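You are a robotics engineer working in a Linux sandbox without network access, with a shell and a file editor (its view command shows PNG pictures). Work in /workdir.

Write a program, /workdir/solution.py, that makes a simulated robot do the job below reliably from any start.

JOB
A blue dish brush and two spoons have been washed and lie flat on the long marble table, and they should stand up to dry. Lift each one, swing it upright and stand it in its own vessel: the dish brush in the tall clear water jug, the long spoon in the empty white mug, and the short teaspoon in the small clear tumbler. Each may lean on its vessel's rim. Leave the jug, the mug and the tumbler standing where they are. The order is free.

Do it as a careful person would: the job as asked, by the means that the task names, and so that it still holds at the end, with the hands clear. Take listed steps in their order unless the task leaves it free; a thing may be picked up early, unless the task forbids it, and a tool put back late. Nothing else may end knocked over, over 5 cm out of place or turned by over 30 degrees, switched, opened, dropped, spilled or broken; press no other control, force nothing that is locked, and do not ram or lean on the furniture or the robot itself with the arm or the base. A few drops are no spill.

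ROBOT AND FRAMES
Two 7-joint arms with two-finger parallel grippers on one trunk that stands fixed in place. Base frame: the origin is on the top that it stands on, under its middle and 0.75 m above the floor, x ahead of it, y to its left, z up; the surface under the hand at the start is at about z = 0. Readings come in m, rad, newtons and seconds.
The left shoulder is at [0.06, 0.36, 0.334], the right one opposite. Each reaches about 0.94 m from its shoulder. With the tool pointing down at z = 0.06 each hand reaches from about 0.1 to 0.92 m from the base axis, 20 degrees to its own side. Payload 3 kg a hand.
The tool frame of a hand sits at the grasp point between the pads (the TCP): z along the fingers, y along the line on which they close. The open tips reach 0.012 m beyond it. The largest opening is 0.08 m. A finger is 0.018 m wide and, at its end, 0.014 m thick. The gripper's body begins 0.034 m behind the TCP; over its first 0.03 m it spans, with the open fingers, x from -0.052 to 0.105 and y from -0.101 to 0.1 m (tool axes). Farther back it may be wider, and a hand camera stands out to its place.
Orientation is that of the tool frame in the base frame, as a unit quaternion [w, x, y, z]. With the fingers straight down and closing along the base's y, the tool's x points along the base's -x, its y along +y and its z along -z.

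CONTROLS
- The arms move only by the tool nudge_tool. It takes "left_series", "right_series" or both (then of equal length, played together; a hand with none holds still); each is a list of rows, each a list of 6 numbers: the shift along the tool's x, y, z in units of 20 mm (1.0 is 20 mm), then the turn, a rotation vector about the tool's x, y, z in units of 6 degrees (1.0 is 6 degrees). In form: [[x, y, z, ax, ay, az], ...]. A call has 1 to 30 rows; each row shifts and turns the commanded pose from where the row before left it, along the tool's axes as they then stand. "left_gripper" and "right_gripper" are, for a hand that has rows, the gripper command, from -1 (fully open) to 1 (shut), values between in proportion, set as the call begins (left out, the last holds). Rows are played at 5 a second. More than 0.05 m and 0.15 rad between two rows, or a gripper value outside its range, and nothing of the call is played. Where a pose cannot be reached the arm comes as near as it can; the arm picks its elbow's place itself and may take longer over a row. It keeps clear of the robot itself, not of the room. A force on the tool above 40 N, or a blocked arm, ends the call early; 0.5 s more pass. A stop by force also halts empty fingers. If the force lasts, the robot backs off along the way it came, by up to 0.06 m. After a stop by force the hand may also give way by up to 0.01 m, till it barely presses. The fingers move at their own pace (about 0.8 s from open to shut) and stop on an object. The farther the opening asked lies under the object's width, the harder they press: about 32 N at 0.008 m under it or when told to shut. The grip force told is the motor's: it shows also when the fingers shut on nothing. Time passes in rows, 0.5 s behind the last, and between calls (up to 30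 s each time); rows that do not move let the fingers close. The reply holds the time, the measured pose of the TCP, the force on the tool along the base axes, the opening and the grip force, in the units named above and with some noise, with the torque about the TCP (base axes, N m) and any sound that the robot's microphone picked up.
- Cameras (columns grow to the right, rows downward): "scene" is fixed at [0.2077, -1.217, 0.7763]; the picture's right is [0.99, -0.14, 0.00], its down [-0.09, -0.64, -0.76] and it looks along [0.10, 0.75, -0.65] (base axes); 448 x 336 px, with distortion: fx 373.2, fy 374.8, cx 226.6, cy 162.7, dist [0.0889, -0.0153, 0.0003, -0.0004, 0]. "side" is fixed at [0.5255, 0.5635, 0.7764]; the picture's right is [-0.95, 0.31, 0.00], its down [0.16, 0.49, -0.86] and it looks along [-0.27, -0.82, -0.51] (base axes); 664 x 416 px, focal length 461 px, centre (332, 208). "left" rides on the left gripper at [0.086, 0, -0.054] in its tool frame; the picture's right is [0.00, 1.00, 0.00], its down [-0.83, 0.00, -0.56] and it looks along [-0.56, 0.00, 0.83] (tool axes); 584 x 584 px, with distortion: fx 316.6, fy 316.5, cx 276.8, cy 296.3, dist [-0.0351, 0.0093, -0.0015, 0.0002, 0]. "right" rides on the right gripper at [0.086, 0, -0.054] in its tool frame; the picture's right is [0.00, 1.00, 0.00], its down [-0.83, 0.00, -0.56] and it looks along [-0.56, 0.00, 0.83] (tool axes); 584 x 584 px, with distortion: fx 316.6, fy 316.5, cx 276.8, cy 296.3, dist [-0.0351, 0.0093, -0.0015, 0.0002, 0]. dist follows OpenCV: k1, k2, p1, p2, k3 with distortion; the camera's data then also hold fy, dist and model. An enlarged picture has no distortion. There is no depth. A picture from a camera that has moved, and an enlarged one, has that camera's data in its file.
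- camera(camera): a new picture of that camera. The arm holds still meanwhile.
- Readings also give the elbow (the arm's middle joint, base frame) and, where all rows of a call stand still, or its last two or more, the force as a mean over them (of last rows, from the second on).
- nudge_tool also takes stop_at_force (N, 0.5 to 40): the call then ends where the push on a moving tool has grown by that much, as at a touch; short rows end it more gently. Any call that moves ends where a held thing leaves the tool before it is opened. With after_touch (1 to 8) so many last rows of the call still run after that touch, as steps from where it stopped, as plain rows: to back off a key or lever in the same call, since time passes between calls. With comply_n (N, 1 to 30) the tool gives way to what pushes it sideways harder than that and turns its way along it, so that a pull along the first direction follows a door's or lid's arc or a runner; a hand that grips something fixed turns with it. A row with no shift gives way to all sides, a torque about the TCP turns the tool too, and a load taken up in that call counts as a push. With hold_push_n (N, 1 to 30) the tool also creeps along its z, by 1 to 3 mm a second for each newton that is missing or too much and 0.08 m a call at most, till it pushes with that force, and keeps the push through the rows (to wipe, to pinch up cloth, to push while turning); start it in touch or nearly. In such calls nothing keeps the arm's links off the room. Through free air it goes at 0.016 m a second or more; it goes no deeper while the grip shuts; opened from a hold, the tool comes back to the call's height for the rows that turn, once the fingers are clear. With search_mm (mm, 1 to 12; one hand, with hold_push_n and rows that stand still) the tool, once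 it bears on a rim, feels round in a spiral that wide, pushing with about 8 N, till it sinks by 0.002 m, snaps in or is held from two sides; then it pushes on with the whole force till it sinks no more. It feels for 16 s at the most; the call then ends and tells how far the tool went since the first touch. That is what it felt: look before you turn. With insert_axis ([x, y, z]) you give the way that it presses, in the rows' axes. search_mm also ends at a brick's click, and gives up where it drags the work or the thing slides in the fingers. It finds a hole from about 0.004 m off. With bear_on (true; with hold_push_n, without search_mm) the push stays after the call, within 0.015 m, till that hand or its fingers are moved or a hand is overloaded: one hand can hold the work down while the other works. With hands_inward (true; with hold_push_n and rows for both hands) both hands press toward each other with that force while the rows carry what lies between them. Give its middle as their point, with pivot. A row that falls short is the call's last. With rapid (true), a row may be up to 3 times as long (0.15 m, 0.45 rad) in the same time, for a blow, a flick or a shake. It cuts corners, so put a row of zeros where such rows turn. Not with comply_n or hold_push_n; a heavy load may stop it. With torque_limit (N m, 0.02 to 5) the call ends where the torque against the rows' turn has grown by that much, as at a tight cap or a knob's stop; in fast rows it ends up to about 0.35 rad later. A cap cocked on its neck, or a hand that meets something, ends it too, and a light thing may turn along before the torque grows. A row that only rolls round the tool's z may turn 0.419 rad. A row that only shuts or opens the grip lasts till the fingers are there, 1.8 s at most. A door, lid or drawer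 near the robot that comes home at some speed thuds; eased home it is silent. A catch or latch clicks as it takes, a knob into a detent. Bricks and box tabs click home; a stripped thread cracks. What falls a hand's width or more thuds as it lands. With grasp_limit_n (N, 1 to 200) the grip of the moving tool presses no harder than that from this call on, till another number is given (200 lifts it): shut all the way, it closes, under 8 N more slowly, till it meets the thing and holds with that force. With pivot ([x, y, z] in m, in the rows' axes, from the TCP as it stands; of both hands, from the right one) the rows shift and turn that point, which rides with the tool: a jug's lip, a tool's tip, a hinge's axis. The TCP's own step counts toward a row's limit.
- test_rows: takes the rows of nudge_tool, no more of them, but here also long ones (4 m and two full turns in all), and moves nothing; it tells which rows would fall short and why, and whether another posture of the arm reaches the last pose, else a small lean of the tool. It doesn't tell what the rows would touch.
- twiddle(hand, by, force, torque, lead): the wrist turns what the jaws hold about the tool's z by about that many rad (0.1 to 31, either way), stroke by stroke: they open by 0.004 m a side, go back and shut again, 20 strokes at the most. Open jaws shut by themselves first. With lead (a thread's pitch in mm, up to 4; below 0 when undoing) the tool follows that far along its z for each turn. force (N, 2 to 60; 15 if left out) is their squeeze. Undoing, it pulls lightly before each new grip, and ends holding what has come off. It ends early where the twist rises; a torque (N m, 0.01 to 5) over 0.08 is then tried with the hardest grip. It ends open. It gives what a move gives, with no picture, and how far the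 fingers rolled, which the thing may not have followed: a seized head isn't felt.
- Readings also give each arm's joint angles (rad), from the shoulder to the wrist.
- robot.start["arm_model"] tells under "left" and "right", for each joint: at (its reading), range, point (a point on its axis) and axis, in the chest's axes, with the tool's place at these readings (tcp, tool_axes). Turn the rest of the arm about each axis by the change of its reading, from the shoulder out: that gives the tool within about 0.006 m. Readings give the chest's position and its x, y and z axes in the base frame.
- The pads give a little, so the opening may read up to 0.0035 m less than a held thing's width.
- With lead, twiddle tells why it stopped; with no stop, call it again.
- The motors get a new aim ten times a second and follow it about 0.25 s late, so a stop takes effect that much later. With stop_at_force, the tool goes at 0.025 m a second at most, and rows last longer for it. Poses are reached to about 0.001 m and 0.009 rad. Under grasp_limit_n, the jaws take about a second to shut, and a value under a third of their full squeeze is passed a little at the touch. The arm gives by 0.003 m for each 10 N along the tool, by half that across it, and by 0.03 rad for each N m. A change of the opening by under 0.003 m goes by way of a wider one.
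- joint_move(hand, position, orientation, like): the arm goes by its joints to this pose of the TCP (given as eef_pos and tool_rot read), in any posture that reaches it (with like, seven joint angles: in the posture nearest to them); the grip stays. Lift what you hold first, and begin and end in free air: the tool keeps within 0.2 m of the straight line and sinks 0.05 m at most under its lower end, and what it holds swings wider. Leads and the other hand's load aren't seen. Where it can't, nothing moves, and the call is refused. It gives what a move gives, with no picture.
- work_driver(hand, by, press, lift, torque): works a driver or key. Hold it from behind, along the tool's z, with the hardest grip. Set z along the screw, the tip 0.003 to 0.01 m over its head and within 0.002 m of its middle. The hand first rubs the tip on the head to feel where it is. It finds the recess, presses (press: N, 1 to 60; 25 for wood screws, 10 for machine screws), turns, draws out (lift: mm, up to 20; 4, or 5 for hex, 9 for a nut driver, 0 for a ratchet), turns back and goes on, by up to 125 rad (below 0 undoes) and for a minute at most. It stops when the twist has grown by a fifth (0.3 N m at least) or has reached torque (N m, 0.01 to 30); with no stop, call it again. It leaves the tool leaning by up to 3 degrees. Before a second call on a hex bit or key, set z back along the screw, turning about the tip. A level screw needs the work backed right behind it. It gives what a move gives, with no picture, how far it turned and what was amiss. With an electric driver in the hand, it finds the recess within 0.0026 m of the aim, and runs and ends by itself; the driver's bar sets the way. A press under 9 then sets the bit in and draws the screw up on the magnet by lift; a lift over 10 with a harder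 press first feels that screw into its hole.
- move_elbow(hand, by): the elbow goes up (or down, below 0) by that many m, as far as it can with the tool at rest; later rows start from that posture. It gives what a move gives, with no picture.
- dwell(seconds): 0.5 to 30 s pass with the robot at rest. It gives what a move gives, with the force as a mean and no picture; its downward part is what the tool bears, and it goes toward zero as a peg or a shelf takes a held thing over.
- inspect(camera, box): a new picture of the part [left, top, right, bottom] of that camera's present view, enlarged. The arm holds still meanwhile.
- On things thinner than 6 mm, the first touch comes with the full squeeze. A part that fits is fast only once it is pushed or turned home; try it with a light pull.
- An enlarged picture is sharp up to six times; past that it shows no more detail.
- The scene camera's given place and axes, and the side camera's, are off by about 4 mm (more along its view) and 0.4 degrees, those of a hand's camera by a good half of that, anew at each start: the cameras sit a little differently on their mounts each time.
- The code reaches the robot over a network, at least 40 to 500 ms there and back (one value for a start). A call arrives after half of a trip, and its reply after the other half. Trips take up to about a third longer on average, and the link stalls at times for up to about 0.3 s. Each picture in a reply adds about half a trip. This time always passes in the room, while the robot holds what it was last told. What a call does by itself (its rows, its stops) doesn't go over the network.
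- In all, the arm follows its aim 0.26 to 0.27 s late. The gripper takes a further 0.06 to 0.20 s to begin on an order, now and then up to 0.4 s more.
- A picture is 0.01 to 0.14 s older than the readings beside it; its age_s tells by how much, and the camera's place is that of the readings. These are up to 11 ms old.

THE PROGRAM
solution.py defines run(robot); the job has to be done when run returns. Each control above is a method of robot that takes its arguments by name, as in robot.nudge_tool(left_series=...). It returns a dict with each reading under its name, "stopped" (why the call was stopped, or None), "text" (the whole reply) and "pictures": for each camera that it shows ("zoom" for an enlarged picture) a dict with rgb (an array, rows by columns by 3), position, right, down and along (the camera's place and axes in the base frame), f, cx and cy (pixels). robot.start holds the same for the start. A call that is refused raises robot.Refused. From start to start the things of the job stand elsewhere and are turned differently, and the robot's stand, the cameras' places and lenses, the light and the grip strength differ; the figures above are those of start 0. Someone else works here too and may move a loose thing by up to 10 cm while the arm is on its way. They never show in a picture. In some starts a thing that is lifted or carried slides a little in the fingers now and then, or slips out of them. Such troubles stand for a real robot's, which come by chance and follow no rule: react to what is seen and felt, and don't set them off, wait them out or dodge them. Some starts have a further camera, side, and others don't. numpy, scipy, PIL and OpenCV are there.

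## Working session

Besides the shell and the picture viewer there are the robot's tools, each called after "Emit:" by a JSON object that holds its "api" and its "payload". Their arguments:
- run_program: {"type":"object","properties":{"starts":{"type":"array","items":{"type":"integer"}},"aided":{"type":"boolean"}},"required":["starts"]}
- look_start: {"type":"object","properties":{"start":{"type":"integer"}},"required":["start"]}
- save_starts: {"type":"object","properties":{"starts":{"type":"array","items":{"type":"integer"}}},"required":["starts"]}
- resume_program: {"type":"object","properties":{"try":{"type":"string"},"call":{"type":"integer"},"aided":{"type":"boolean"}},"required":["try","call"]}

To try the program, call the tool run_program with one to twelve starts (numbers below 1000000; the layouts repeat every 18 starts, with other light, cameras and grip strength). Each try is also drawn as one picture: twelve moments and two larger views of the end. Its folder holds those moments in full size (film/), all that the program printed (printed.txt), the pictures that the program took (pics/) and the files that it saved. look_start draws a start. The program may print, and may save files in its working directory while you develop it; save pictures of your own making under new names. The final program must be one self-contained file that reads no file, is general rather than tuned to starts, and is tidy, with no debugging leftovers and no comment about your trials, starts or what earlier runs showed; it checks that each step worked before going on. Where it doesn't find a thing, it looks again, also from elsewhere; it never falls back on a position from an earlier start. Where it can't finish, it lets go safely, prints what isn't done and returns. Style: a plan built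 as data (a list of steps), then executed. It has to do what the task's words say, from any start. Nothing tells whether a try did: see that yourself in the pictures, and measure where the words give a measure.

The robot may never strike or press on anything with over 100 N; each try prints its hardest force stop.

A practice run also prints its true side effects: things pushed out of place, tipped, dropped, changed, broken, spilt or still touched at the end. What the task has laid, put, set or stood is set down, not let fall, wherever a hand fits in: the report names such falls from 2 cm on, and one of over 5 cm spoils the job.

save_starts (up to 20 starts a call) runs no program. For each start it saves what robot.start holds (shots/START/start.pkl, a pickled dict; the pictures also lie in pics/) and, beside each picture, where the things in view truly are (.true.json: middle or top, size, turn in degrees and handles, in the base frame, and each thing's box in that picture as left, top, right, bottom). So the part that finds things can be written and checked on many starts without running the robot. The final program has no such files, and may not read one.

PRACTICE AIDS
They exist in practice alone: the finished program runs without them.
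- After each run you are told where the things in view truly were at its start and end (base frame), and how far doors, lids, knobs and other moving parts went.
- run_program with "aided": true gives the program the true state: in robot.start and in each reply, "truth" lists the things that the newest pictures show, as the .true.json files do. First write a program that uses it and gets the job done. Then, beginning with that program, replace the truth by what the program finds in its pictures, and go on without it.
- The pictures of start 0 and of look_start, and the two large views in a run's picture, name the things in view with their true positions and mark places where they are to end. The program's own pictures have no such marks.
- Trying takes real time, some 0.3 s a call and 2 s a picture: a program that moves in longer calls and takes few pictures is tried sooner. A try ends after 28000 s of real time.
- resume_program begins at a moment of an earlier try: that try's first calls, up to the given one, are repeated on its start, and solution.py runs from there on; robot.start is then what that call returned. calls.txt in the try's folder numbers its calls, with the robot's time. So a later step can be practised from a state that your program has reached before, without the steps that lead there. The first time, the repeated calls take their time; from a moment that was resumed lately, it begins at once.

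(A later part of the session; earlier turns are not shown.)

```bash
cd /workdir && cp -r src src_v11 && python3 final.py && sed -n 1,420p solution.py
```

```text
unused in lift {'vessel'}
1948 lines, longest 164 ; over 150: 11
"""Stands a dish brush, a spoon and a teaspoon up to dry, each in its own vessel.

The things are found by fitting their outlines to pictures from the hand cameras. A utensil is gripped near its handle's
end, swung upright over its vessel, let down till it is felt to touch the floor, and left leaning on the rim. One that
lies where it cannot be gripped like that is first moved into the open. The plan is at the end of the file.
"""
from collections import Counter, namedtuple
from contextlib import suppress
from functools import cache, reduce
from itertools import product

import cv2
import numpy as np
from scipy.optimize import least_squares
from scipy.sparse import csr_matrix
from scipy.sparse.csgraph import connected_components, dijkstra
from scipy.spatial.transform import Rotation

# ---------------------------------------------------------------- kinematics
# The right arm is modelled; the left one is its mirror image.
SHOULDER = np.array([0.06, -0.36, 0.334])
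MIRROR = {'left': np.array([1., -1, 1]), 'right': np.ones(3)}
UPPER, FORE, CRANK, WRIST, HAND = 0.316, 0.384, 0.0825, 0.088, 0.207
LINKS = [(0, 0, 0), (0, 0, -1), (0, UPPER, 1), (CRANK, 0, 1), (-CRANK, FORE, -1), (0, 0, 1), (WRIST, 0, 1)]
SIGN = np.array([1, 1, 1, -1, 1, -1, 1.])
ZERO = np.array([0, 0, 0, 0, 0, np.pi, 0])
LOW = np.array([-2.862, -1.727, -2.862, 0.105, -2.862, -0.575, -3.647])
HIGH = np.array([2.862, 1.727, 2.862, 3.036, 2.862, 3.124, 2.076])


def unit(v):
    v = np.asarray(v, float)
    return v / (np.linalg.norm(v, axis=-1, keepdims=True) + 1e-12)


def dot(a, b):
    return np.einsum('...i,...i', a, b)


def link_frames(arm, q):
    """Axes (n, 8, 3, 3) and origins (n, 8, 3) of the seven links and the tool."""
    angle = np.atleast_2d(q) * SIGN + ZERO
    n = len(angle)
    x, y, z = (np.tile(e, (n, 1)) for e in np.eye(3))
    p = np.tile(SHOULDER, (n, 1))
    axes, origins = np.empty((n, 8, 3, 3)), np.empty((n, 8, 3))
    for i, (a, d, twist) in enumerate(LINKS):
        if twist:
            y, z = twist * z, -twist * y
        p = p + a * x + d * z
        c, s = np.cos(angle[:, i:i + 1]), np.sin(angle[:, i:i + 1])
        x, y = c * x + s * y, c * y - s * x
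        axes[:, i], origins[:, i] = np.stack([x, y, z], -1), p
    axes[:, 7], origins[:, 7] = np.stack([-x, -y, z], -1) * MIRROR[arm], p + HAND * z
    return axes * MIRROR[arm][:, None], origins * MIRROR[arm]


def tool_pose(arm, q):
    axes, origins = link_frames(arm, q)
    return axes[0, 7], origins[0, 7]


def postures(arm, rot, pos, rolls):
    """Joint angles (n, m, 4, 7) for n tool poses and m last-joint angles; NaN where there are none."""
    rot = np.reshape(rot, (-1, 1, 1, 3, 3)) * np.outer(MIRROR[arm], MIRROR[arm])
    pos = np.reshape(pos, (-1, 1, 1, 3)) * MIRROR[arm]
    rolls = np.broadcast_to(rolls, (len(rot), np.shape(rolls)[-1]))[:, :, None]
    q7 = rolls
    c7, s7 = np.cos(q7)[..., None], np.sin(q7)[..., None]
    x7, y7, z7 = -rot[..., 0], -rot[..., 1], rot[..., 2]
    x6 = c7 * x7 - s7 * y7
    reach = pos - HAND * z7 - WRIST * x6 - SHOULDER
    upper, fore = np.hypot(UPPER, CRANK), np.hypot(FORE, CRANK)
    with np.errstate(invalid='ignore', divide='ignore'):
        inner = np.arccos((upper ** 2 + fore ** 2 - dot(reach, reach)) / (2 * upper * fore))
        q4 = inner + np.arctan2(UPPER, CRANK) + np.arctan2(FORE, CRANK) - 2 * np.pi
        c4, s4 = np.cos(q4), np.sin(q4)
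        along, across = FORE + UPPER * c4 - CRANK * s4, CRANK * c4 + UPPER * s4 - CRANK
        u, v = dot(reach, x6), -dot(reach, z7)
        q6 = np.arctan2(u, v) + np.array([1, 1, -1, -1]) * np.arccos(along / np.hypot(u, v))
        c6, s6 = np.cos(q6)[..., None], np.sin(q6)[..., None]
        z5, x5 = s6 * x6 - c6 * z7, c6 * x6 + s6 * z7
        x4 = (reach - along[..., None] * z5) / across[..., None]
        z4 = np.cross(x4, z5)
        q5 = np.arctan2(-dot(x5, z4), dot(x5, x4))
        x3, z3 = c4[..., None] * x4 - s4[..., None] * z5, s4[..., None] * x4 + c4[..., None] * z5
        flip = np.array([1, -1, 1, -1])
        q1 = np.arctan2(flip * z3[..., 1], flip * z3[..., 0])
        q2 = flip * np.arccos(np.clip(z3[..., 2], -1, 1))
        z2 = np.stack([-np.sin(q1), np.cos(q1), 0 * q1], -1)
        q3 = np.arctan2(dot(x3, z2), dot(x3, np.cross(z2, z3)))
        q = (np.stack(np.broadcast_arrays(q1, q2, q3, q4, q5, q6, q7), -1) - ZERO) * SIGN
        middle = (LOW + HIGH) / 2
        q = (q - middle + np.pi) % (2 * np.pi) - np.pi + middle
        q[~((q >= LOW) & (q <= HIGH)).all(-1)] = np.nan
    return q


def follow(arm, q, rot, pos):
    """The postures nearest to q (n, 7) that have these n tool poses; NaN where there is none nearby."""
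    for _ in range(5):
        axes, origins = link_frames(arm, q)
        spin = axes[:, :7, :, 2] * SIGN[:, None] * MIRROR[arm][1]
        effect = np.concatenate([np.cross(spin, origins[:, 7:] - origins[:, :7]), 0.3 * spin], -1)
        miss = np.c_[pos - origins[:, 7], 0.15 * np.cross(axes[:, 7], rot, axis=1).sum(-1)]
        q = q + (effect @ np.linalg.solve(np.swapaxes(effect, 1, 2) @ effect + 1e-4 * np.eye(6), miss[..., None]))[..., 0]
    return np.where(np.abs(miss).max(-1, keepdims=True) < 0.001, q, np.nan)


# ---------------------------------------------------------------- cameras
class View:
    """One picture with the place and lens of its camera."""

    def __init__(self, picture):
        self.rgb = np.asarray(picture['rgb'])
        self.eye = np.array(picture['position'], float)
        self.axes = Rotation.from_matrix(np.array([picture[k] for k in ('right', 'down', 'along')], float).T).as_matrix()
        self.focal = np.array([picture['f'], picture.get('fy', picture['f'])], float)
        self.centre = np.array([picture['cx'], picture['cy']], float)
        self.dist = np.array(picture.get('dist', np.zeros(5)), float)

    def project(self, points):
        local = (np.asarray(points) - self.eye) @ self.axes
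        depth = np.maximum(local[..., 2], 1e-3)
        x, y = local[..., 0] / depth, local[..., 1] / depth
        k1, k2, p1, p2, k3 = self.dist
        r2 = np.minimum(x * x + y * y, 2.5)
        radial = 1 + r2 * (k1 + r2 * (k2 + r2 * k3))
        bent = np.stack([x * radial + 2 * p1 * x * y + p2 * (r2 + 2 * x * x),
                         y * radial + 2 * p2 * x * y + p1 * (r2 + 2 * y * y)], -1)
        return np.where(local[..., 2:] > 1e-3, np.clip(bent * self.focal + self.centre, -3e4, 3e4), -1e4)

    def rays(self, pixels):
        matrix = np.array([[self.focal[0], 0, self.centre[0]], [0, self.focal[1], self.centre[1]], [0, 0, 1]])
        flat = cv2.undistortPoints(np.reshape(pixels, (-1, 1, 2)).astype(float), matrix, self.dist).reshape(-1, 2)
        return np.c_[flat, np.ones(len(flat))] @ self.axes.T


# ---------------------------------------------------------------- the robot's body and the room
def beads(link, start, end, radius, count=2):
    return [(link, *p, radius) for p in np.linspace(start, end, count)]


# Balls that fill the links and the hand: link, place in its frame, radius.
BALLS = np.array(
    beads(0, (0, -0.03, 0), (0, -0.075, 0), 0.058) + beads(0, (0, -0.04, -0.06), (0, -0.01, -0.11), 0.058)
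    + beads(1, (0, 0, 0.03), (0, 0, 0.075), 0.058) + beads(1, (0, -0.06, 0.04), (0, -0.12, 0.005), 0.058)
    + beads(1, (0, -0.17, 0), (0, -0.22, 0), 0.06) + beads(2, (0.01, 0.005, -0.06), (0.05, 0.035, -0.03), 0.056)
    + beads(2, (0.0825, 0.02, 0), (0.0825, 0.06, 0), 0.057) + beads(3, (0, 0, 0.02), (0, 0, 0.06), 0.057)
    + beads(3, (-0.04, 0.03, 0.035), (-0.08, 0.065, 0), 0.057) + beads(4, (0, 0, -0.27), (0, 0.005, -0.22), 0.058)
    + beads(4, (0, 0.04, -0.185), (0, 0.04, -0.185), 0.05, 1) + beads(4, (0, 0.075, -0.145), (0, 0.09, -0.055), 0.036, 4)
    + beads(4, (0, 0.035, 0), (0, 0.08, 0), 0.054) + beads(5, (0, 0, 0.005), (0.045, 0, 0.005), 0.053)
    + beads(5, (0.088, 0.04, 0), (0.088, -0.012, 0), 0.05) + beads(6, (0, 0, 0.06), (0, 0, 0.085), 0.048)
    + beads(6, (-0.015, -0.04, 0.08), (-0.013, -0.072, 0.086), 0.025)
    + beads(6, (0.015, -0.04, 0.08), (0.013, -0.072, 0.086), 0.025)
    + beads(7, (0, -0.082, -0.052), (0, 0.082, -0.052), 0.022, 9) + beads(7, (0, -0.075, -0.08), (0, 0.075, -0.08), 0.028, 7)
    + beads(7, (0, -0.068, -0.1), (0, 0.068, -0.1), 0.03, 5) + beads(7, (-0.018, -0.08, -0.11), (-0.018, 0.08, -0.11), 0.017)
    + beads(7, (-0.035, -0.015, -0.07), (-0.035, 0.015, -0.07), 0.022)
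    + beads(7, (-0.035, -0.015, -0.1), (-0.035, 0.015, -0.1), 0.022)
    + beads(7, (0.035, 0, -0.1), (0.07, 0, -0.075), 0.013, 3) + beads(7, (0.089, 0, -0.061), (0.089, 0, -0.061), 0.02, 1))
# Rods (one end, the other, radius): the mast with its foot and head.
MAST = [((0.007, 0, 0), (-0.163, 0, 0.81), 0.019), ((-0.163, 0, 0.81), (-0.163, 0, 1.1), 0.05),
        ((-0.1, 0, 0.088), (0.06, 0, 0.088), 0.037), ((0, 0, -0.1), (0, 0, 0.015), 0.045)]
MAST_LEAN = 0.21
# The drums that make up an arm's foot: x, y on either side, radius, bottom and top.
FOOT = np.array([(0.065, 0.3536, 0.087, 0.036, 0.17), (-0.0106, 0.3584, 0.087, 0.036, 0.111)])
SWAY = np.array([1, 1.2, 0.9, 1, 0.6, 0.6, 0.35])  # how much each joint moves the arm
OTHER = {'left': 'right', 'right': 'left'}


def finger_balls(width):
    return np.array([ball for side in (-1, 1) for ball in
                     beads(7, (0, side * (width / 2 + 0.007), 0.001), (0, side * (width / 2 + 0.015), -0.025), 0.0105, 3)])


def ball_places(arm, q, balls):
    axes, origins = link_frames(arm, q)
    link = balls[:, 0].astype(int)
    return sum(axes[..., k][:, link] * balls[:, k + 1, None] for k in range(3)) + origins[:, link]


def rod_distance(points, start, end):
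    span, offset = np.subtract(end, start), points - start
    share = np.clip(offset @ span / (span @ span + 1e-12), 0, 1)
    return np.sqrt(np.maximum(dot(offset, offset) - share * (2 * offset @ span - share * (span @ span)), 0))


def cross_distance(first, second):
    square = dot(first, first)[..., None] + dot(second, second)[..., None, :] - 2 * first @ np.swapaxes(second, -1, -2)
    return np.sqrt(np.maximum(square, 0))


def block(centre, top, radius=0.0, half=(0.0, 0.0), yaw=0.0, hole=-1.0):
    """An upright solid on the table: a rectangle, grown by a radius, with a round hole if need be."""
    return np.array([centre[0], centre[1], top, radius, half[0], half[1], yaw, hole])


def edge_distance(out, over):
    """From a solid, for points that are so far out of its side and beyond its end; below zero inside."""
    return np.sqrt(np.maximum(out, 0) ** 2 + np.maximum(over, 0) ** 2) + np.minimum(np.maximum(out, over), 0)


def block_distance(points, solid):
    x, y, top, radius, half_x, half_y, yaw, hole = solid
    dx, dy = points[..., 0] - x, points[..., 1] - y
    along = np.maximum(np.abs(dx * np.cos(yaw) + dy * np.sin(yaw)) - half_x, 0)
    across = np.maximum(np.abs(dy * np.cos(yaw) - dx * np.sin(yaw)) - half_y, 0)
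    far, over = np.sqrt(along ** 2 + across ** 2), points[..., 2] - top
    return edge_distance(np.maximum(far - radius, hole - far), over)


def foot_distance(points):
    x, y, z = np.moveaxis(points, -1, 0)
    return np.min([edge_distance(np.hypot(x - middle, np.abs(y) - side) - radius, np.maximum(bottom - z, z - top))
                   for middle, side, radius, bottom, top in FOOT], 0)


class Space:
    """Where one arm, with what it holds, may be. All gaps are in metres beyond the margin that is kept."""

    def __init__(self, arm, q, other_q, table, solids, width, load, shunned):
        self.arm, self.q, self.table, self.solids, self.shunned = arm, q, table, solids, shunned
        parts = [BALLS, finger_balls(width)] + ([] if load is None else [np.c_[np.full(len(load), 7), load]])
        self.balls = np.vstack(parts)
        self.link, self.radius = self.balls[:, 0], self.balls[:, 4]
        self.tips = np.arange(len(self.balls)) >= len(BALLS)
        self.load = np.arange(len(self.balls)) >= len(BALLS) + len(parts[1])
        self.other = ball_places(OTHER[arm], other_q, BALLS)[0]

    def fixed_gaps(self, places, which, margin):
        """Gaps of some of the balls to each of the things that stand still."""
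        radius, link = self.radius[which], self.link[which]
        near = margin + np.where(link == 7, 0, np.where(link >= 5, 0.008, 0.02))
        low, high = self.table.bounds
        yield (np.minimum(places - low, high - places)[..., :2].min(-1) - np.maximum(near, 0.015) - radius).min(-1)
        yield (high[2] - places[..., 2] - radius).min(-1)
        yield (places[..., 2] - np.where(self.tips[which], 3 * margin - 0.04, 2 * near - margin - 0.004) - radius).min(-1)
        low, high = places.min((0, 1), initial=9), places.max((0, 1), initial=-9)
        for solid in self.solids:
            close = block_distance((low + high) / 2, solid) < np.linalg.norm(high - low) / 2 + 0.1
            yield (block_distance(places, solid) - near - radius).min(-1) if close else np.ones(len(places))
        for start, end, thick in MAST:
            yield (rod_distance(places, start, end) - thick - near - radius + 0.004 * (link == 7)).min(-1)
        yield (foot_distance(places) - near - radius - np.where(self.tips[which], 0.005, 0.002) + (link < 2)).min(-1)

    def hand_gap(self, rot, pos, margin):
        which = self.link == 7
        return reduce(np.minimum, self.fixed_gaps(self.balls[which, 1:4] @ np.swapaxes(rot, 1, 2) + pos[:, None], which, margin))

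    def gaps(self, places, margin):
        """Gaps of the arm, and apart from those of its load, to each thing and to the robot itself."""
        gaps = [gap for which in ((self.link >= 1) & ~self.load, self.load) if which.any() for gap in self.fixed_gaps(places[:, which], which, margin)]
        shoulder, middle = self.link <= 1, (self.link >= 2) & (self.link <= 4)
        for first, second, keep in ((shoulder, self.link >= 5, 0.03), (shoulder, self.link == 4, 0.015), (middle, self.link == 7, 0.012)):
            apart = cross_distance(places[:, first], places[:, second]) - self.radius[first, None] - self.radius[second]
            gaps.append(apart.min((1, 2)) - keep)
        gaps.append((cross_distance(places, self.other) - self.radius[:, None] - BALLS[:, 4]).min((1, 2)) - 0.035)
        x, y, z = places[:, self.link <= 5].T
        before_mast, own_side = self.table.facing * (x + MAST_LEAN * z), -MIRROR[self.arm][1] * y
        return np.stack([*gaps, np.maximum(before_mast, own_side).min(0) + 0.02], -1)

    def gap(self, q, margin):
        return self.gaps(ball_places(self.arm, q, self.balls), margin).min(-1)

    def crowding(self, q):
        """How much the arm lacks of a wide berth in this posture."""
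        return np.nan_to_num(np.maximum(-self.gaps(ball_places(self.arm, q, self.balls), 0.04), 0) ** 2, nan=1).sum()

    def care(self, places, ceiling):
        """What is wished for: a wide berth round the vessels, which may have been moved; a load low and over open table."""
        solids = np.array(self.solids)
        wishes = [(block_distance(places, solid + block((0, 0), 0, 0.09)) - self.radius).min(-1) - 0.02 for solid in solids[solids[:, 4:6].max(1) == 0]]
        if self.load.any():
            middle, hand = places[:, self.load].mean(1), places[:, self.tips & ~self.load].mean(1)
            wishes += [block_distance(middle * [1, 1, 0], solid) - 0.06 for solid in solids[solids[:, 4:6].min(1) > 0]]
            wishes += [hand[:, 2] - middle[:, 2] + 0.02, ceiling - places[:, self.load, 2].min(1), self.table.inset(middle) - 0.1]
        return np.reshape(wishes, (-1, len(places))).T

    def route(self, start, goal, margin, leeway, rng):
        """Joint-space corners from start to goal, or None. What is asked of the way shrinks toward an end that lacks it."""
        ends = np.array([start, goal])
        at_ends = ball_places(self.arm, ends, self.balls)
        ceiling = at_ends[:, self.load, 2].min(1, initial=1).max() + 0.07

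        def gaps(places):
            return np.c_[self.gaps(places, margin), self.care(places, ceiling) + leeway]

        lack = np.minimum(gaps(at_ends) - 0.004, 0)

        def free(q):
            places = ball_places(self.arm, q, self.balls)
            closeness = np.clip(1.25 - np.linalg.norm(places[:, None] - at_ends, axis=-1).max(-1, keepdims=True) / (0.1 + 3 * np.abs(lack)), 0, 1)
            return (gaps(places) >= (lack * closeness).min(1)).all(1)

        def clear(a, b):
            line = np.linspace(a, b, int(np.abs(a - b).max() / 0.035) + 2)
            return free(line[1::6]).all() and free(line).all()

        if clear(start, goal):
            return [start, goal]
        nodes, known = ends, {(0, 1): False}
        for spread in np.linspace(0.3, 1.2, 14):
            share = np.clip(rng.uniform(-0.25, 1.25, (400, 1)), 0, 1)
            new = start + share * (goal - start)
            if len(nodes) > 200:
                parts = connected_components(csr_matrix(length), directed=False)[1]
                crowding = (apart < 1.0).sum(1) * np.bincount(parts)[parts] ** 0.5
                new = nodes[rng.choice(len(nodes), 400, p=(1 / crowding) / (1 / crowding).sum())]
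            new = np.clip(new + spread * rng.uniform(0.3, 1, (400, 1)) * rng.normal(size=(400, 7)), LOW + 0.16, HIGH - 0.16)
            nodes = np.vstack([nodes, new[free(new)][:120]])
            apart = cross_distance(nodes * SWAY, nodes * SWAY)
            length = np.where(apart <= np.sort(apart, axis=1)[:, :15].max(1, keepdims=True), 0.01 + apart + apart ** 2, 0)
            for _ in range(120):
                for (i, j), good in known.items():
                    length[i, j] = length[j, i] = good * apart[i, j]
                before = dijkstra(csr_matrix(length), directed=False, indices=1, return_predecessors=True)[1]
                if before[0] < 0:
                    break
                chain = [0]
                while chain[-1] != 1:
                    chain.append(before[chain[-1]])
                for edge in zip(chain, chain[1:]):
                    if edge not in known:
                        known[edge] = known[edge[::-1]] = clear(*nodes[list(edge)])
                if all(known[edge] for edge in zip(chain, chain[1:])):
                    return shortened(list(nodes[chain]), clear, rng)
        return None


def shortened(path, clear, rng):
    """A joint-space path with its corners cut where that is clear."""
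    for _ in range(40):
        (i, u), (j, v) = ((int(t), t % 1) for t in np.sort(rng.uniform(0, len(path) - 1, 2)))
        a, b = path[i] + u * (path[i + 1] - path[i]), path[j] + v * (path[j + 1] - path[j])
        if i < j and clear(a, b):
            path = path[:i + 1] + [a, b] + path[j + 1:]
    index = 0
    while index + 2 < len(path):
        if clear(path[index], path[index + 2]):
            del path[index + 1]
        else:
            index += 1
    return path


# ---------------------------------------------------------------- driving the arms
CAMERA_PLACE = np.array([0.086, 0, -0.054])
CAMERA_AXES = np.array([[0, 1, 0], [-0.8275, 0, -0.5613], [-0.5613, 0, 0.8275]]).T
ROLLS = np.linspace(LOW[6] + 0.12, HIGH[6] - 0.12, 32)
TRAVEL, CLOSE = 0.03, 0.006
UP = np.array([0., 0, 1])


class Setback(Exception):
    """A step did not work as planned; it may be tried anew."""


class NoRoom(Setback):
    """A step has to wait till other things are out of the way."""


def heading(yaw):
    return np.stack([np.cos(yaw), np.sin(yaw), np.zeros_like(yaw)], -1)


def ring(radius, count):
    return radius * heading(np.arange(count) * 2 * np.pi / count)


def turned(axis, angle):
    return Rotation.from_rotvec(np.asarray(axis) * np.asarray(angle)[..., None]).as_matrix()


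def camera_pose(eye, target, down):
    """The tool pose that puts the hand camera at eye, looking at target, with the picture's down toward down."""
    along = unit(np.subtract(target, eye))
    down = unit(down - dot(down, along)[..., None] * along)
    rot = np.stack([np.cross(down, along), down, along], -1) @ CAMERA_AXES.T
    return rot, eye - rot @ CAMERA_PLACE


def blend(first, second, count):
    """So many poses on the straight way from the first pose to the second, which is the last of them."""
    share = np.arange(1, count + 1)[:, None] / count
    swing = Rotation.from_matrix(first[0].T @ second[0]).as_rotvec()
    return list(zip(first[0] @ Rotation.from_rotvec(share * swing).as_matrix(), first[1] + share * (second[1] - first[1])))


def slack(q):
    return np.minimum(q - LOW, HIGH - q).min(-1)


class Rig:
    """The robot with its latest readings."""

    def __init__(self, robot):
        self.robot, self.start, self.state = robot, robot.start, robot.start
        self.aim = {arm: self.pose(arm) for arm in OTHER}
        self.rng = np.random.default_rng(0)

    def q(self, arm):
        return np.array(self.state[arm + '_joint angles'])

    def pose(self, arm):
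        rot = Rotation.from_quat(np.roll(self.state[arm + '_tool_rot'], -1)).as_matrix()
        return rot, np.array(self.state[arm + '_eef_pos'])

    def width(self, arm):
        return self.state[arm + '_grip_width']

    def picture(self, camera):
        return self.robot.camera(camera=camera)['pictures'][camera]

    def enlargement(self, camera, box):
        return self.robot.inspect(camera=camera, box=box)['pictures']['zoom']

    def rows(self, arm, poses):
        rows, (rot, pos) = [], self.aim[arm]
        for next_rot, next_pos in poses:
            swing = Rotation.from_matrix(rot.T @ next_rot).as_rotvec()
```

```bash
cd /workdir && sed -n 420,860p solution.py
```

```text
            swing = Rotation.from_matrix(rot.T @ next_rot).as_rotvec()
            rows.append(np.r_[rot.T @ (next_pos - pos) / 0.02, swing / np.radians(6)].tolist())
            rot, pos = next_rot, next_pos
        return rows

    def steps(self, arm, corners, step):
        poses, last = [], self.aim[arm]
        for corner in corners:
            swing = Rotation.from_matrix(last[0].T @ corner[0]).magnitude()
            poses += blend(last, corner, int(max(np.linalg.norm(corner[1] - last[1]) / step, swing / 0.08)) + 1)
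            last = corner
        return poses

    def reaches(self, arm, corners):
        """Whether the tool can go through these poses and back again."""
        poses = self.steps(arm, [*corners, *corners[-2::-1], self.aim[arm]], 0.04)
        reply = self.robot.test_rows(**{arm + '_series': self.rows(arm, poses[:30])})
        return 'fall short' not in reply['text']

    def slide(self, arm, corners, step=0.02, **options):
        """Moves the tool in straight lines through these poses; tells why it stopped early, if it did."""
        poses = self.steps(arm, corners, step)
        for first in range(0, len(poses), 30):
            part = poses[first:first + 30]
            self.state = self.robot.nudge_tool(**{arm + '_series': self.rows(arm, part)}, **options)
            self.aim[arm] = self.pose(arm) if self.state['stopped'] else part[-1]
            if self.state['stopped'] or np.linalg.norm(self.pose(arm)[1] - part[-1][1]) > 0.01:
                return self.state['stopped'] or 'it fell short'
        return None

    def grip(self, arm, width):
        orders = {arm + '_series': [[0] * 6] * 3, arm + '_gripper': float(np.clip(1 - width / 0.04, -1, 1))}
        self.state = self.robot.nudge_tool(**orders)
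        if self.state['stopped']:
            self.aim[arm] = self.pose(arm)

    def hop(self, arm, q):
        """Moves the arm by its joints; tells why it stopped early, if it did."""
        rot, pos = tool_pose(arm, q)
        orientation = np.roll(Rotation.from_matrix(rot).as_quat(), 1)
        try:
            self.state = self.robot.joint_move(hand=arm, position=pos.tolist(), orientation=orientation.tolist(), like=q.tolist())
        except self.robot.Refused:
            return self.slide(arm, [(rot, pos)], 0.03) if self.reaches(arm, [(rot, pos)]) else 'it found no way'
        self.aim[arm] = self.pose(arm) if self.state['stopped'] else (rot, pos)
        return self.state['stopped']

    def travel(self, space, goal, check):
        """Takes the arm to these joint angles in short hops, with a check after each, planning anew where it strays."""
        arm = space.arm
        for _ in range(6):
            paths = (space.route(self.q(arm), goal, *demand, self.rng) for demand in ((TRAVEL, 0), (TRAVEL, 0.06), (TRAVEL / 2, 0.15)))
            path = next(filter(None, paths), None)
            if path is None:
                raise Setback(f'there is no clear way for the {arm} arm')
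            hops = [q for a, b in zip(path, path[1:]) for q in np.linspace(a, b, int(np.abs(a - b).max() / 0.45) + 2)[1:]]
            for q in hops:
                check(self.hop(arm, q))
                if np.abs(np.subtract(*ball_places(arm, [q, self.q(arm)], BALLS[BALLS[:, 0] >= 2]))).max() > 0.03:
                    break
            if q is hops[-1] and space.gap(self.q(arm)[None], 0)[0] > min(space.gap(goal[None], 0)[0] - 0.005, 0):
                return
        raise Setback(f'the {arm} arm does not keep to its way')


# ---------------------------------------------------------------- the things of the job
# A utensil's frame: x toward its bowl or head, z up as it lies, the origin on the table under its middle.
# spine: place along x, half width, height of the middle, half thickness, height where it is widest.
# grips: distances from the handle's end, best first; lies: the turns about its length at which it can come to rest.
Utensil = namedtuple('Utensil', 'spine grips opening lies')
SPOON_SPINE = np.array([
    (-94.5, 3.5, 2, 1, 2), (-90, 5.6, 2, 1, 2), (-70, 5.5, 2, 1, 2), (-50, 5.2, 4.3, 1, 4.3), (-30, 4.6, 7.9, 1, 7.9), (0, 3.3, 13.3, 1, 13.3),
    (25, 2.8, 16.8, 1, 16.8), (32, 4, 16, 1.5, 16), (37, 10.5, 12.3, 4, 15), (46, 17.2, 8.8, 6, 14), (62, 20.4, 7, 7, 13), (78, 16.7, 8.5, 5.7, 14),
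    (89, 10.8, 12, 3, 14), (94.5, 5.4, 14.5, 1, 14.5)]) / 1000
BRUSH_SPINE = np.array([
    (-126, 3, 7, 3, 7), (-123, 8.3, 7, 5, 7), (-115, 12, 7, 7, 7), (-80, 12.5, 9, 8, 9), (-45, 12.2, 14, 8, 14), (-22, 10.8, 19, 8, 19),
    (0, 9, 24, 7, 24), (25, 7.8, 29, 6, 29), (50, 8, 33, 6, 33), (76, 10.3, 33, 6, 33), (83, 15, 20, 19, 29), (99, 21.5, 20, 19, 29),
    (114, 17, 20, 19, 29), (122, 7, 16, 13, 29)]) / 1000
UTENSILS = {'dish brush': Utensil(BRUSH_SPINE, (0.029, 0.021), 0.046, (0, 1.75, -1.75, 2.45, -2.45, np.pi)),
            'spoon': Utensil(SPOON_SPINE, (0.06, 0.046, 0.032), 0.036, (0, np.pi)),
            'teaspoon': Utensil(SPOON_SPINE * 0.74, (0.037, 0.028, 0.018), 0.032, (0, np.pi))}
# Heights of the rim and the floor, radii of the opening and the body, the handle's reach from the axis.
Vessel = namedtuple('Vessel', 'top floor inner outer handle')
VESSELS = {'water jug': Vessel(0.21, 0.008, 0.047, 0.061, 0.115), 'tumbler': Vessel(0.092, 0.014, 0.036, 0.04, 0.0),
           'mug': Vessel(0.095, 0.01, 0.036, 0.04, 0.078)}
SPOONS = ('spoon', 'teaspoon')
HOMES = {'teaspoon': 'tumbler', 'spoon': 'mug', 'dish brush': 'water jug'}
Spot = namedtuple('Spot', 'centre yaw lie', defaults=[0])


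def length_of(name):
    return np.ptp(UTENSILS[name].spine[:, 0])


def section(name, back):
    """A utensil's middle line, half width and half thickness at this distance from its handle's end."""
    spine = UTENSILS[name].spine
    along = spine[0, 0] + np.asarray(back)
    wide, high, thick = (np.interp(along, spine[:, 0], spine[:, k]) for k in (1, 2, 3))
    return np.stack([along, 0 * along, high], -1), wide, thick


def sections(name, count):
    return section(name, np.linspace(0, length_of(name), count))


def skin_of(name):
    points, wide, thick = sections(name, 60)
    return np.concatenate([points + np.c_[0 * wide, a * wide, b * thick] for a, b, _ in ring(1, 8)])


@cache
def resting(name, lie):
    """The pose of a thing that has come to rest in this lie, along the x axis."""
    if not lie:
        return np.eye(3), np.zeros(3)
    skin = skin_of(name) @ turned([1, 0, 0], lie).T
    slope, offset = np.polyfit(skin[:, 0], skin[:, 1], 1)
    rots = turned([0, 1, 0], np.linspace(-0.2, 0.2, 81)) @ turned(UP, -slope)
    heights = rots[:, 2] @ skin.T
    best = np.argmin(rots[:, 2] @ (skin.mean(0) + [0.16 * length_of(name), 0, 0]) - heights.min(1))
    return rots[best] @ turned([1, 0, 0], lie), np.array([0, -offset, -heights[best].min()])


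def solids_of(name, spot):
    if name in VESSELS:
        vessel = VESSELS[name]
        wall = block(spot.centre, vessel.top, vessel.outer, hole=vessel.inner)
        if name != 'water jug':
            return [wall, block(spot.centre, 0.9 * vessel.top, max(vessel.handle, vessel.outer))]
        reach = (vessel.handle - 0.02) / 2
        return [wall, block(spot.centre, 0.85 * vessel.top, vessel.outer),
                block(spot.centre + reach * heading(spot.yaw), 0.9 * vessel.top, 0.022, (reach, 0), spot.yaw)]
    spine = UTENSILS[name].spine
    return [block(spot.centre, (spine[:, 2] + spine[:, 3]).max(), spine[:, 1].max(), (0.8 * spine[-1, 0], 0), spot.yaw)]


def points_of(name, spot):
    """Points round a vessel's rim or along a lying utensil."""
    points = ring(VESSELS[name].inner, 12) + VESSELS[name].top * UP if name in VESSELS else sections(name, 12)[0]
    return spot.centre + points @ turned(UP, spot.yaw).T


def by_foot(name, spot):
    """Whether this is a spoon that lies at an arm's foot, in its shade or partly under it."""
    return name in SPOONS and foot_distance(points_of(name, spot) + 0.05 * UP).min() < 0.015


def stood_solid(name, centre):
    """What a utensil can take up in its vessel, whichever way it leans."""
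    vessel = VESSELS[HOMES[name]]
    slant = np.hypot(vessel.top - vessel.floor, 1.5 * vessel.inner)
    return block(centre, vessel.floor + length_of(name), vessel.inner * (1.5 * length_of(name) / slant - 0.5))


# ---------------------------------------------------------------- grasps and placings
# A pose is a rotation matrix and a position; a hold is the tool's pose in a utensil's frame.
# back: from the handle's end; tilt: of the fingers toward the bowl; side: 1 with the camera toward the bowl;
# skew: the turn that the closing fingers take out.
Grasp = namedtuple('Grasp', 'cost back tilt side skew')
# How a utensil sits between the pads: the pivot, in the tool's frame, lies this far back from the handle's end;
# pitch is its angle to the fingers, roll its turn about itself, skew its angle to the pads.
Seat = namedtuple('Seat', 'back pitch roll skew pivot')
Way = namedtuple('Way', 'cost first last poses index')
HOVER, OVER_RIM, SKIM = 0.05, 0.03, 0.005
WIDE_OPEN = 0.08


def compose(first, second):
    return first[0] @ second[0], first[1] + first[0] @ second[1]


def inverse(pose):
    return pose[0].T, -pose[0].T @ pose[1]


def shifted(pose, by):
    return pose[0], pose[1] + by


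def apart(first, second):
    return np.linalg.norm(first[1] - second[1], axis=-1) + 0.04 * np.linalg.norm(first[0] - second[0], axis=(-1, -2))


def lying(spot):
    return turned(UP, spot.yaw), spot.centre


def grasp_hold(name, grasp):
    """The pads well down round the handle, as far as the table lets them."""
    sin, cos = np.sin(grasp.tilt), np.cos(grasp.tilt)
    rot = np.array([[grasp.side * cos, 0, sin], [0, -grasp.side, 0], [grasp.side * sin, 0, -cos]])
    point = section(name, grasp.back)[0]
    above = max(0.0006 + 0.012 * cos + 0.009 * abs(sin) - point[2], -0.006)
    return compose((turned(UP, grasp.skew), point), (rot, above * UP))


def settled(grasp):
    return grasp._replace(skew=0.0)


def seat_of(name, grasp):
    rot, pos = inverse(grasp_hold(name, settled(grasp)))
    return Seat(grasp.back, grasp.side * (np.pi / 2 - grasp.tilt), np.pi * (grasp.side < 0), 0.0, pos + rot @ section(name, grasp.back)[0])


def seated(name, seat):
    """A utensil's pose in the tool's frame."""
    rot = turned([0, 1, 0], seat.pitch) @ [[0, 0, 1], [0, -1, 0], [1, 0, 0]] @ turned(UP, seat.skew) @ turned([1, 0, 0], seat.roll)
    return rot, seat.pivot - dot(rot, section(name, seat.back)[0][..., None, :])


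def seat_hold(name, seat):
    return inverse(seated(name, seat))


def balanced(name, back):
    return 0.35 < back / length_of(name) < 0.65


def load_of(name, seat):
    """Balls in the tool's frame that fill a held utensil, also if it should sag."""
    points, wide, thick = sections(name, 10)
    holds = [seat_hold(name, seat._replace(pitch=share * seat.pitch)) for share in ([1] if balanced(name, seat.back) else [1, 0.5, 0])]
    return np.vstack([np.c_[(points - pos) @ rot, np.max([wide, thick], 0, initial=0.008)] for rot, pos in holds])


def lift_height(name):
    return 0.7 * length_of(name) + 0.02


def lifting_grasps(name):
    """Slanting fingers near the handle's end, which leave the hand outside the vessel; square to it, so as not to roll it."""
    return sorted(Grasp(0.6 * rank + abs(45 - tilt) / 6, back, np.radians(tilt), 1, 0.0)
                  for rank, back in enumerate(UTENSILS[name].grips) for tilt in (45, 50, 39))


def over_utensil(name, grasp):
    """Whether the gripper's body stays clear of the utensil that it grips."""
    (rot, pos), body, (points, wide, thick) = grasp_hold(name, grasp), BALLS[BALLS[:, 0] == 7], sections(name, 16)
    return (cross_distance(body[:, 1:4] @ rot.T + pos, points) - body[:, 4:] - np.maximum(wide, thick)).min() > 0.005


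@cache
def shifting_grasps(name):
    """Grasps anywhere on a utensil's handle, the plain ones cheapest."""
    shares = {0.06: 4, 0.13: 1.6, 0.2: 1, 0.3: 0.5, 0.4: 0.1, 0.48: 0.2, 0.56: 0.6}
    grasps = [Grasp(abs(tilt) / 40 + abs(skew) / 12 + shares[share], share * length_of(name), side * np.radians(tilt), side, np.radians(skew))
              for share, tilt, side, skew in product(shares, (0, 10, 20, 33, 45, 50, -10, -20), (1, -1), (0, -12, 12, -24, 24))]
    return [grasp for grasp in grasps if over_utensil(name, grasp)]


def lowest_tips(rot):
    """From the TCP to the lowest corner of the open fingers, for a tool that is turned in these ways."""
    corners = np.array([(x, side * y, 0.012) for x in (-0.009, 0.009) for side in (-1, 1) for y in (0.04, 0.054)]) @ np.swapaxes(rot, 1, 2)
    return corners[np.arange(len(rot)), corners[..., 2].argmin(1)]


def pressing(name, spot, rot, backs):
    """The tool's places at which, turned in these ways, one fingertip rests on a lying utensil so far from the handle's end."""
    points, wide, thick = section(name, backs)
    hollow = (wide > 2 * thick) & (points[:, 0] > 0)
    return spot.centre + (points + np.outer(thick * ~hollow, UP)) @ lying(spot)[0].T - lowest_tips(rot)


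def pressings(space, name, spot, rng):
    """Tool poses that set a fingertip on a lying utensil: drawn at random, then turned bit by bit to where the arm has most room."""
    def room(q):
        gaps = np.minimum(space.gap(np.nan_to_num(q), CLOSE), 0.015)
        return np.nan_to_num(np.minimum(gaps, 0.1 * (slack(q) - 0.14)), nan=-1)

    rot = Rotation.random(80000, rng).as_matrix()
    rot = rot[rot[:, 2, 2] < -0.45]
    backs = rng.choice([0.045, 0.1, 0.16, 0.25, 0.78, 0.84, 0.92], len(rot)) * length_of(name)
    pos = pressing(name, spot, rot, backs)
    best = np.argsort(-np.minimum(space.hand_gap(rot, pos, CLOSE), 0.015))[:1000]
    q = postures(space.arm, rot[best], pos[best], rng.choice(ROLLS, (len(best), 8))).reshape(-1, 7)
    q, backs = q[slack(q) > 0], np.repeat(backs[best], 32)[slack(q) > 0]
    best = np.argsort(-room(q))[:60]
    q, backs = q[best], backs[best]
    for spread in np.geomspace(0.08, 0.02, 7):
        tries = (q[:, None] + np.vstack([np.zeros(7), rng.normal(0, spread, (19, 7))])).reshape(-1, 7)
        rot = link_frames(space.arm, tries)[0][:, 7]
        tries = follow(space.arm, tries, rot, pressing(name, spot, rot, np.repeat(backs, 20)))
        q = tries.reshape(-1, 20, 7)[np.arange(len(q)), (room(tries) - (rot[:, 2, 2] > -0.42)).reshape(-1, 20).argmax(1)]
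    return [tool_pose(space.arm, posture) for posture in q[room(q) > 0]]


def drag_path(pose, move):
    """In from above the far end, down on the utensil, along the table and up again."""
    slant = unit(move) + UP
    return [shifted(pose, by) for by in (move + HOVER * UP, 0.025 * slant, 0.005 * slant, *np.outer([0, 0.12, 0.25, 0.5, 1], move), move + HOVER * UP)]


def stack(paths):
    return (np.array([[pose[k] for pose in path] for path in paths]) for k in (0, 1))


def room_along(space, paths, margin):
    """For each path of tool poses, the least gap round the hand."""
    rot, pos = stack(paths)
    return space.hand_gap(rot.reshape(-1, 3, 3), pos.reshape(-1, 3), margin).reshape(len(paths), -1).min(1)


def clear_ways(space, options, margin, start=None, most=20):
    """The cheapest ways for the arm to take the tool along one of these paths, each given with its cost; best first."""
    if not options:
        return []
    paths, costs = [option[0] for option in options], np.array([option[1] for option in options])
    (rot, pos), room = stack(paths), room_along(space, paths, margin)
    costs = costs + 100 * np.maximum(0.012 - room, 0)
    index = np.array([i for i in np.argsort(costs) if room[i] > 0][:300], int)
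    if start is None:
        track, index = postures(space.arm, rot[index, 0], pos[index, 0], ROLLS).reshape(-1, 1, 7), np.repeat(index, 4 * len(ROLLS))
    else:
        track = np.tile(start, (len(index), 1, 1))
    for k in range(1, pos.shape[1] + 1):
        keep = slack(track[:, -1]) > (0.16 if k == 1 and start is None else 0.1)
        track, index = track[keep], index[keep]
        if k < pos.shape[1]:
            track = np.concatenate([track, follow(space.arm, track[:, -1], rot[index, k], pos[index, k])[:, None]], 1)
    strides = np.linalg.norm(np.diff(pos, axis=1), axis=-1) + 0.1 * np.linalg.norm(np.diff(rot, axis=1), axis=(-1, -2)) + 0.01
    strain = (np.abs(np.diff(track, axis=1)).max(-1) / strides[index]).max(1, initial=0)
    cost = costs[index] + 0.15 * strain + 3 * np.maximum(0.45 - slack(track).min(1), 0)
    cost += 0.4 * np.linalg.norm(track[:, 0] - (space.q if start is None else start), axis=1)
    for q in space.shunned:
        by_arm, by_hand = np.linalg.norm(track[:, 0] - q, axis=1), apart((rot[index, 0], pos[index, 0]), tool_pose(space.arm, q))
        cost += 3 * np.exp(-by_arm / 0.25) + 1.5 * np.exp(-by_arm / 1.5) + 2 * np.exp(-by_hand / 0.025)
    order, ways = np.array([i for i in np.argsort(cost) if strain[i] < 14], int), {}
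    for _ in range(40):
        part, order = order[:80], order[80:]
        gap = np.full(len(part), np.inf)
        for k in range(pos.shape[1])[::-1]:
            gap[gap > 0] = np.minimum(gap[gap > 0], space.gap(track[part[gap > 0], k], margin))
        cost[part] += 50 * np.maximum(np.minimum(room[index[part]], 0.02) - gap, 0)
        for i in sorted(part[gap > 0], key=lambda i: cost[i]):
            ways.setdefault(index[i], Way(cost[i], track[i, 0], track[i, -1], paths[index[i]], index[i]))
        order = order[~np.isin(index[order], list(ways))]
        if len(ways) >= most or not len(order):
            break
    return sorted(ways.values(), key=lambda way: way.cost)


def descents(space, name, spot, grasps, height):
    """Paths from this height to the grasps for which the hand has room, straight down if they can be, each with its cost and grasp."""
    poses = [compose(lying(spot), grasp_hold(name, grasp)) for grasp in grasps]
    roomy = sorted(np.flatnonzero(room_along(space, [[pose] for pose in poses], CLOSE) > 0), key=lambda i: grasps[i].cost)
    found = []
    for i in roomy[:200]:
        point, _, thick = section(name, grasps[i].back)
        drop, facing = (max(point[2] + thick, 0.018) + 0.002) * UP, np.arctan2(poses[i][0][1, 1], poses[i][0][0, 1])
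        hovers = [HOVER * (UP + slant) for slant in (0 * UP, *heading(facing + np.arange(8) * np.pi / 4))]
        paths = [[shifted(poses[i], by) for by in (hover + (height - HOVER) * UP, hover + (height - HOVER) / 2 * UP, hover,
                                                   (hover + drop) / 2, drop, 0)] for hover in hovers]
        room = np.minimum(room_along(space, paths, CLOSE), 0.012)
        best = np.argmax(room + 0.002 * (np.arange(len(room)) == 0) * (room > 0))
        found.append((paths[best], grasps[i].cost + 0.5 * (best > 0), grasps[i]))
    return found


def plumb_path(name, grasp, spot, height):
    """Straight down from this height to a grasp on a utensil that lies at this spot."""
    pose = compose(lying(spot), grasp_hold(name, settled(grasp)))
    return [shifted(pose, share * height * UP) for share in (1, 0.6, 0.3, 0)]


def skim_path(start, hold, spot):
    """From a grasp, low over the table to where the utensil lies at this spot, and up from there."""
    end = compose(lying(spot), hold)
    line = [shifted(compose(pose, hold), SKIM * UP) for pose in blend(compose(start, inverse(hold)), lying(spot), 8)]
    return [start, *line, end, shifted(end, 0.6 * HOVER * UP), shifted(end, 1.2 * HOVER * UP)]


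def leanings(name, vessel, toward):
    """A utensil's poses on the middle of the vessel's floor, from upright to leaning that way close to the rim."""
    skin, rot, tip = skin_of(name), turned([0, 1, 0], np.pi / 2), vessel.floor * UP
    poses = [(rot, tip - rot @ (skin.max(0) * [1, 0, 0.5]))]
    for angle in np.radians(np.arange(1, 22)):
        swing = turned(heading(toward + np.pi / 2), angle)
        pose = compose((swing, tip - swing @ tip), poses[0])
        places = skin @ pose[0].T + pose[1]
        if np.linalg.norm(places[places[:, 2] < vessel.top, :2], axis=1).max() > vessel.inner - 0.006:
            break
        poses.append(pose)
    return poses


def stances(name, vessel, centre, bounds):
    """Ways of standing a utensil so that its handle keeps off the walls: its poses going in and when left, with their costs."""
    for toward, cost in ((0, 0), (180, 0), (60, 1), (-60, 1), (120, 1), (-120, 1)):
        poses = leanings(name, vessel, np.radians(toward))
        for yaw in np.radians(np.arange(0, 360, 12)):
            upright, slanting, leaning = (compose((turned(UP, yaw), 0 * UP), poses[k]) for k in (0, len(poses) // 2, -1))
            end = centre + leaning[1] + leaning[0] @ section(name, 0)[0]
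            if np.minimum(end - bounds[0], bounds[1] - end)[:2].min() > 0.05:
                yield from (((upright, leaning), cost), ((upright, slanting), cost + 0.7), ((slanting, slanting), cost + 1.4))


def placing_path(hold, vessel, stance, centre):
    """From where the camera sees the rim to over it, down to the floor, over to the rim, and back off the handle."""
    going, leaning = (shifted(compose(pose, hold), centre) for pose in stance)
    rise, back = (vessel.top - vessel.floor + OVER_RIM) * UP, 0.06 * -leaning[0][:, 2] + 0.02 * UP
    nod = max(np.arctan2(-going[0][2, 0], -going[0][2, 2]) - np.radians(12), 0)
    peek = going[0] @ turned([0, 1, 0], nod), going[1] + rise
    return [peek, *(shifted(going, share * rise) for share in (1, 0.4, 0)), *(shifted(leaning, share * back) for share in (0, 0.5, 1))]


# ---------------------------------------------------------------- the table
class Table:
    """The table stands in a corner: one wall along its far side, the other beyond its left end."""
    HALF = np.array([0.38, 0.7])
    OPEN = 0.28  # from here on, the corner is crowded with other things

    def __init__(self, centre):
        self.centre = np.array([centre[0], centre[1], 0.0])
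        self.facing = 1.0 if centre[0] > 0 else -1.0
        corners = self.place(np.array([[-1.2, -1.2], self.HALF + [0.028, 0.15]]))
        self.bounds = corners.min(0), corners.max(0) + 0.95 * UP

    def place(self, local):
        """From the table's own axes, x toward the wall and y toward the corner, to the base frame."""
        return self.centre + self.facing * np.pad(np.asarray(local, float), [(0, 0)] * (np.ndim(local) - 1) + [(0, 1)])

    def local(self, points):
        return self.facing * (np.asarray(points) - self.centre)[..., :2]

    def inset(self, points):
        return (self.HALF - np.abs(self.local(points))).min(-1)

    def cells(self, size):
        x, y = (np.arange(size / 2 - half, half, size) for half in self.HALF)
        return self.place(np.stack(np.meshgrid(x, y), -1).reshape(-1, 2))


# ---------------------------------------------------------------- pictures of the table
def pedestal(y):
    """Clouds of points whose outlines cover an arm's fixed foot above its plate."""
    hump = np.array([(-0.132, side * 0.042, z) for side in (-1, 1) for z in (0.0, 0.07)])
    column = ring(0.06, 12)
    return [cloud + [0.06, y, 0] for cloud in (np.vstack([hump, ring(0.075, 16), column + 0.14 * UP]), np.vstack([column, column + 0.26 * UP]))]
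```

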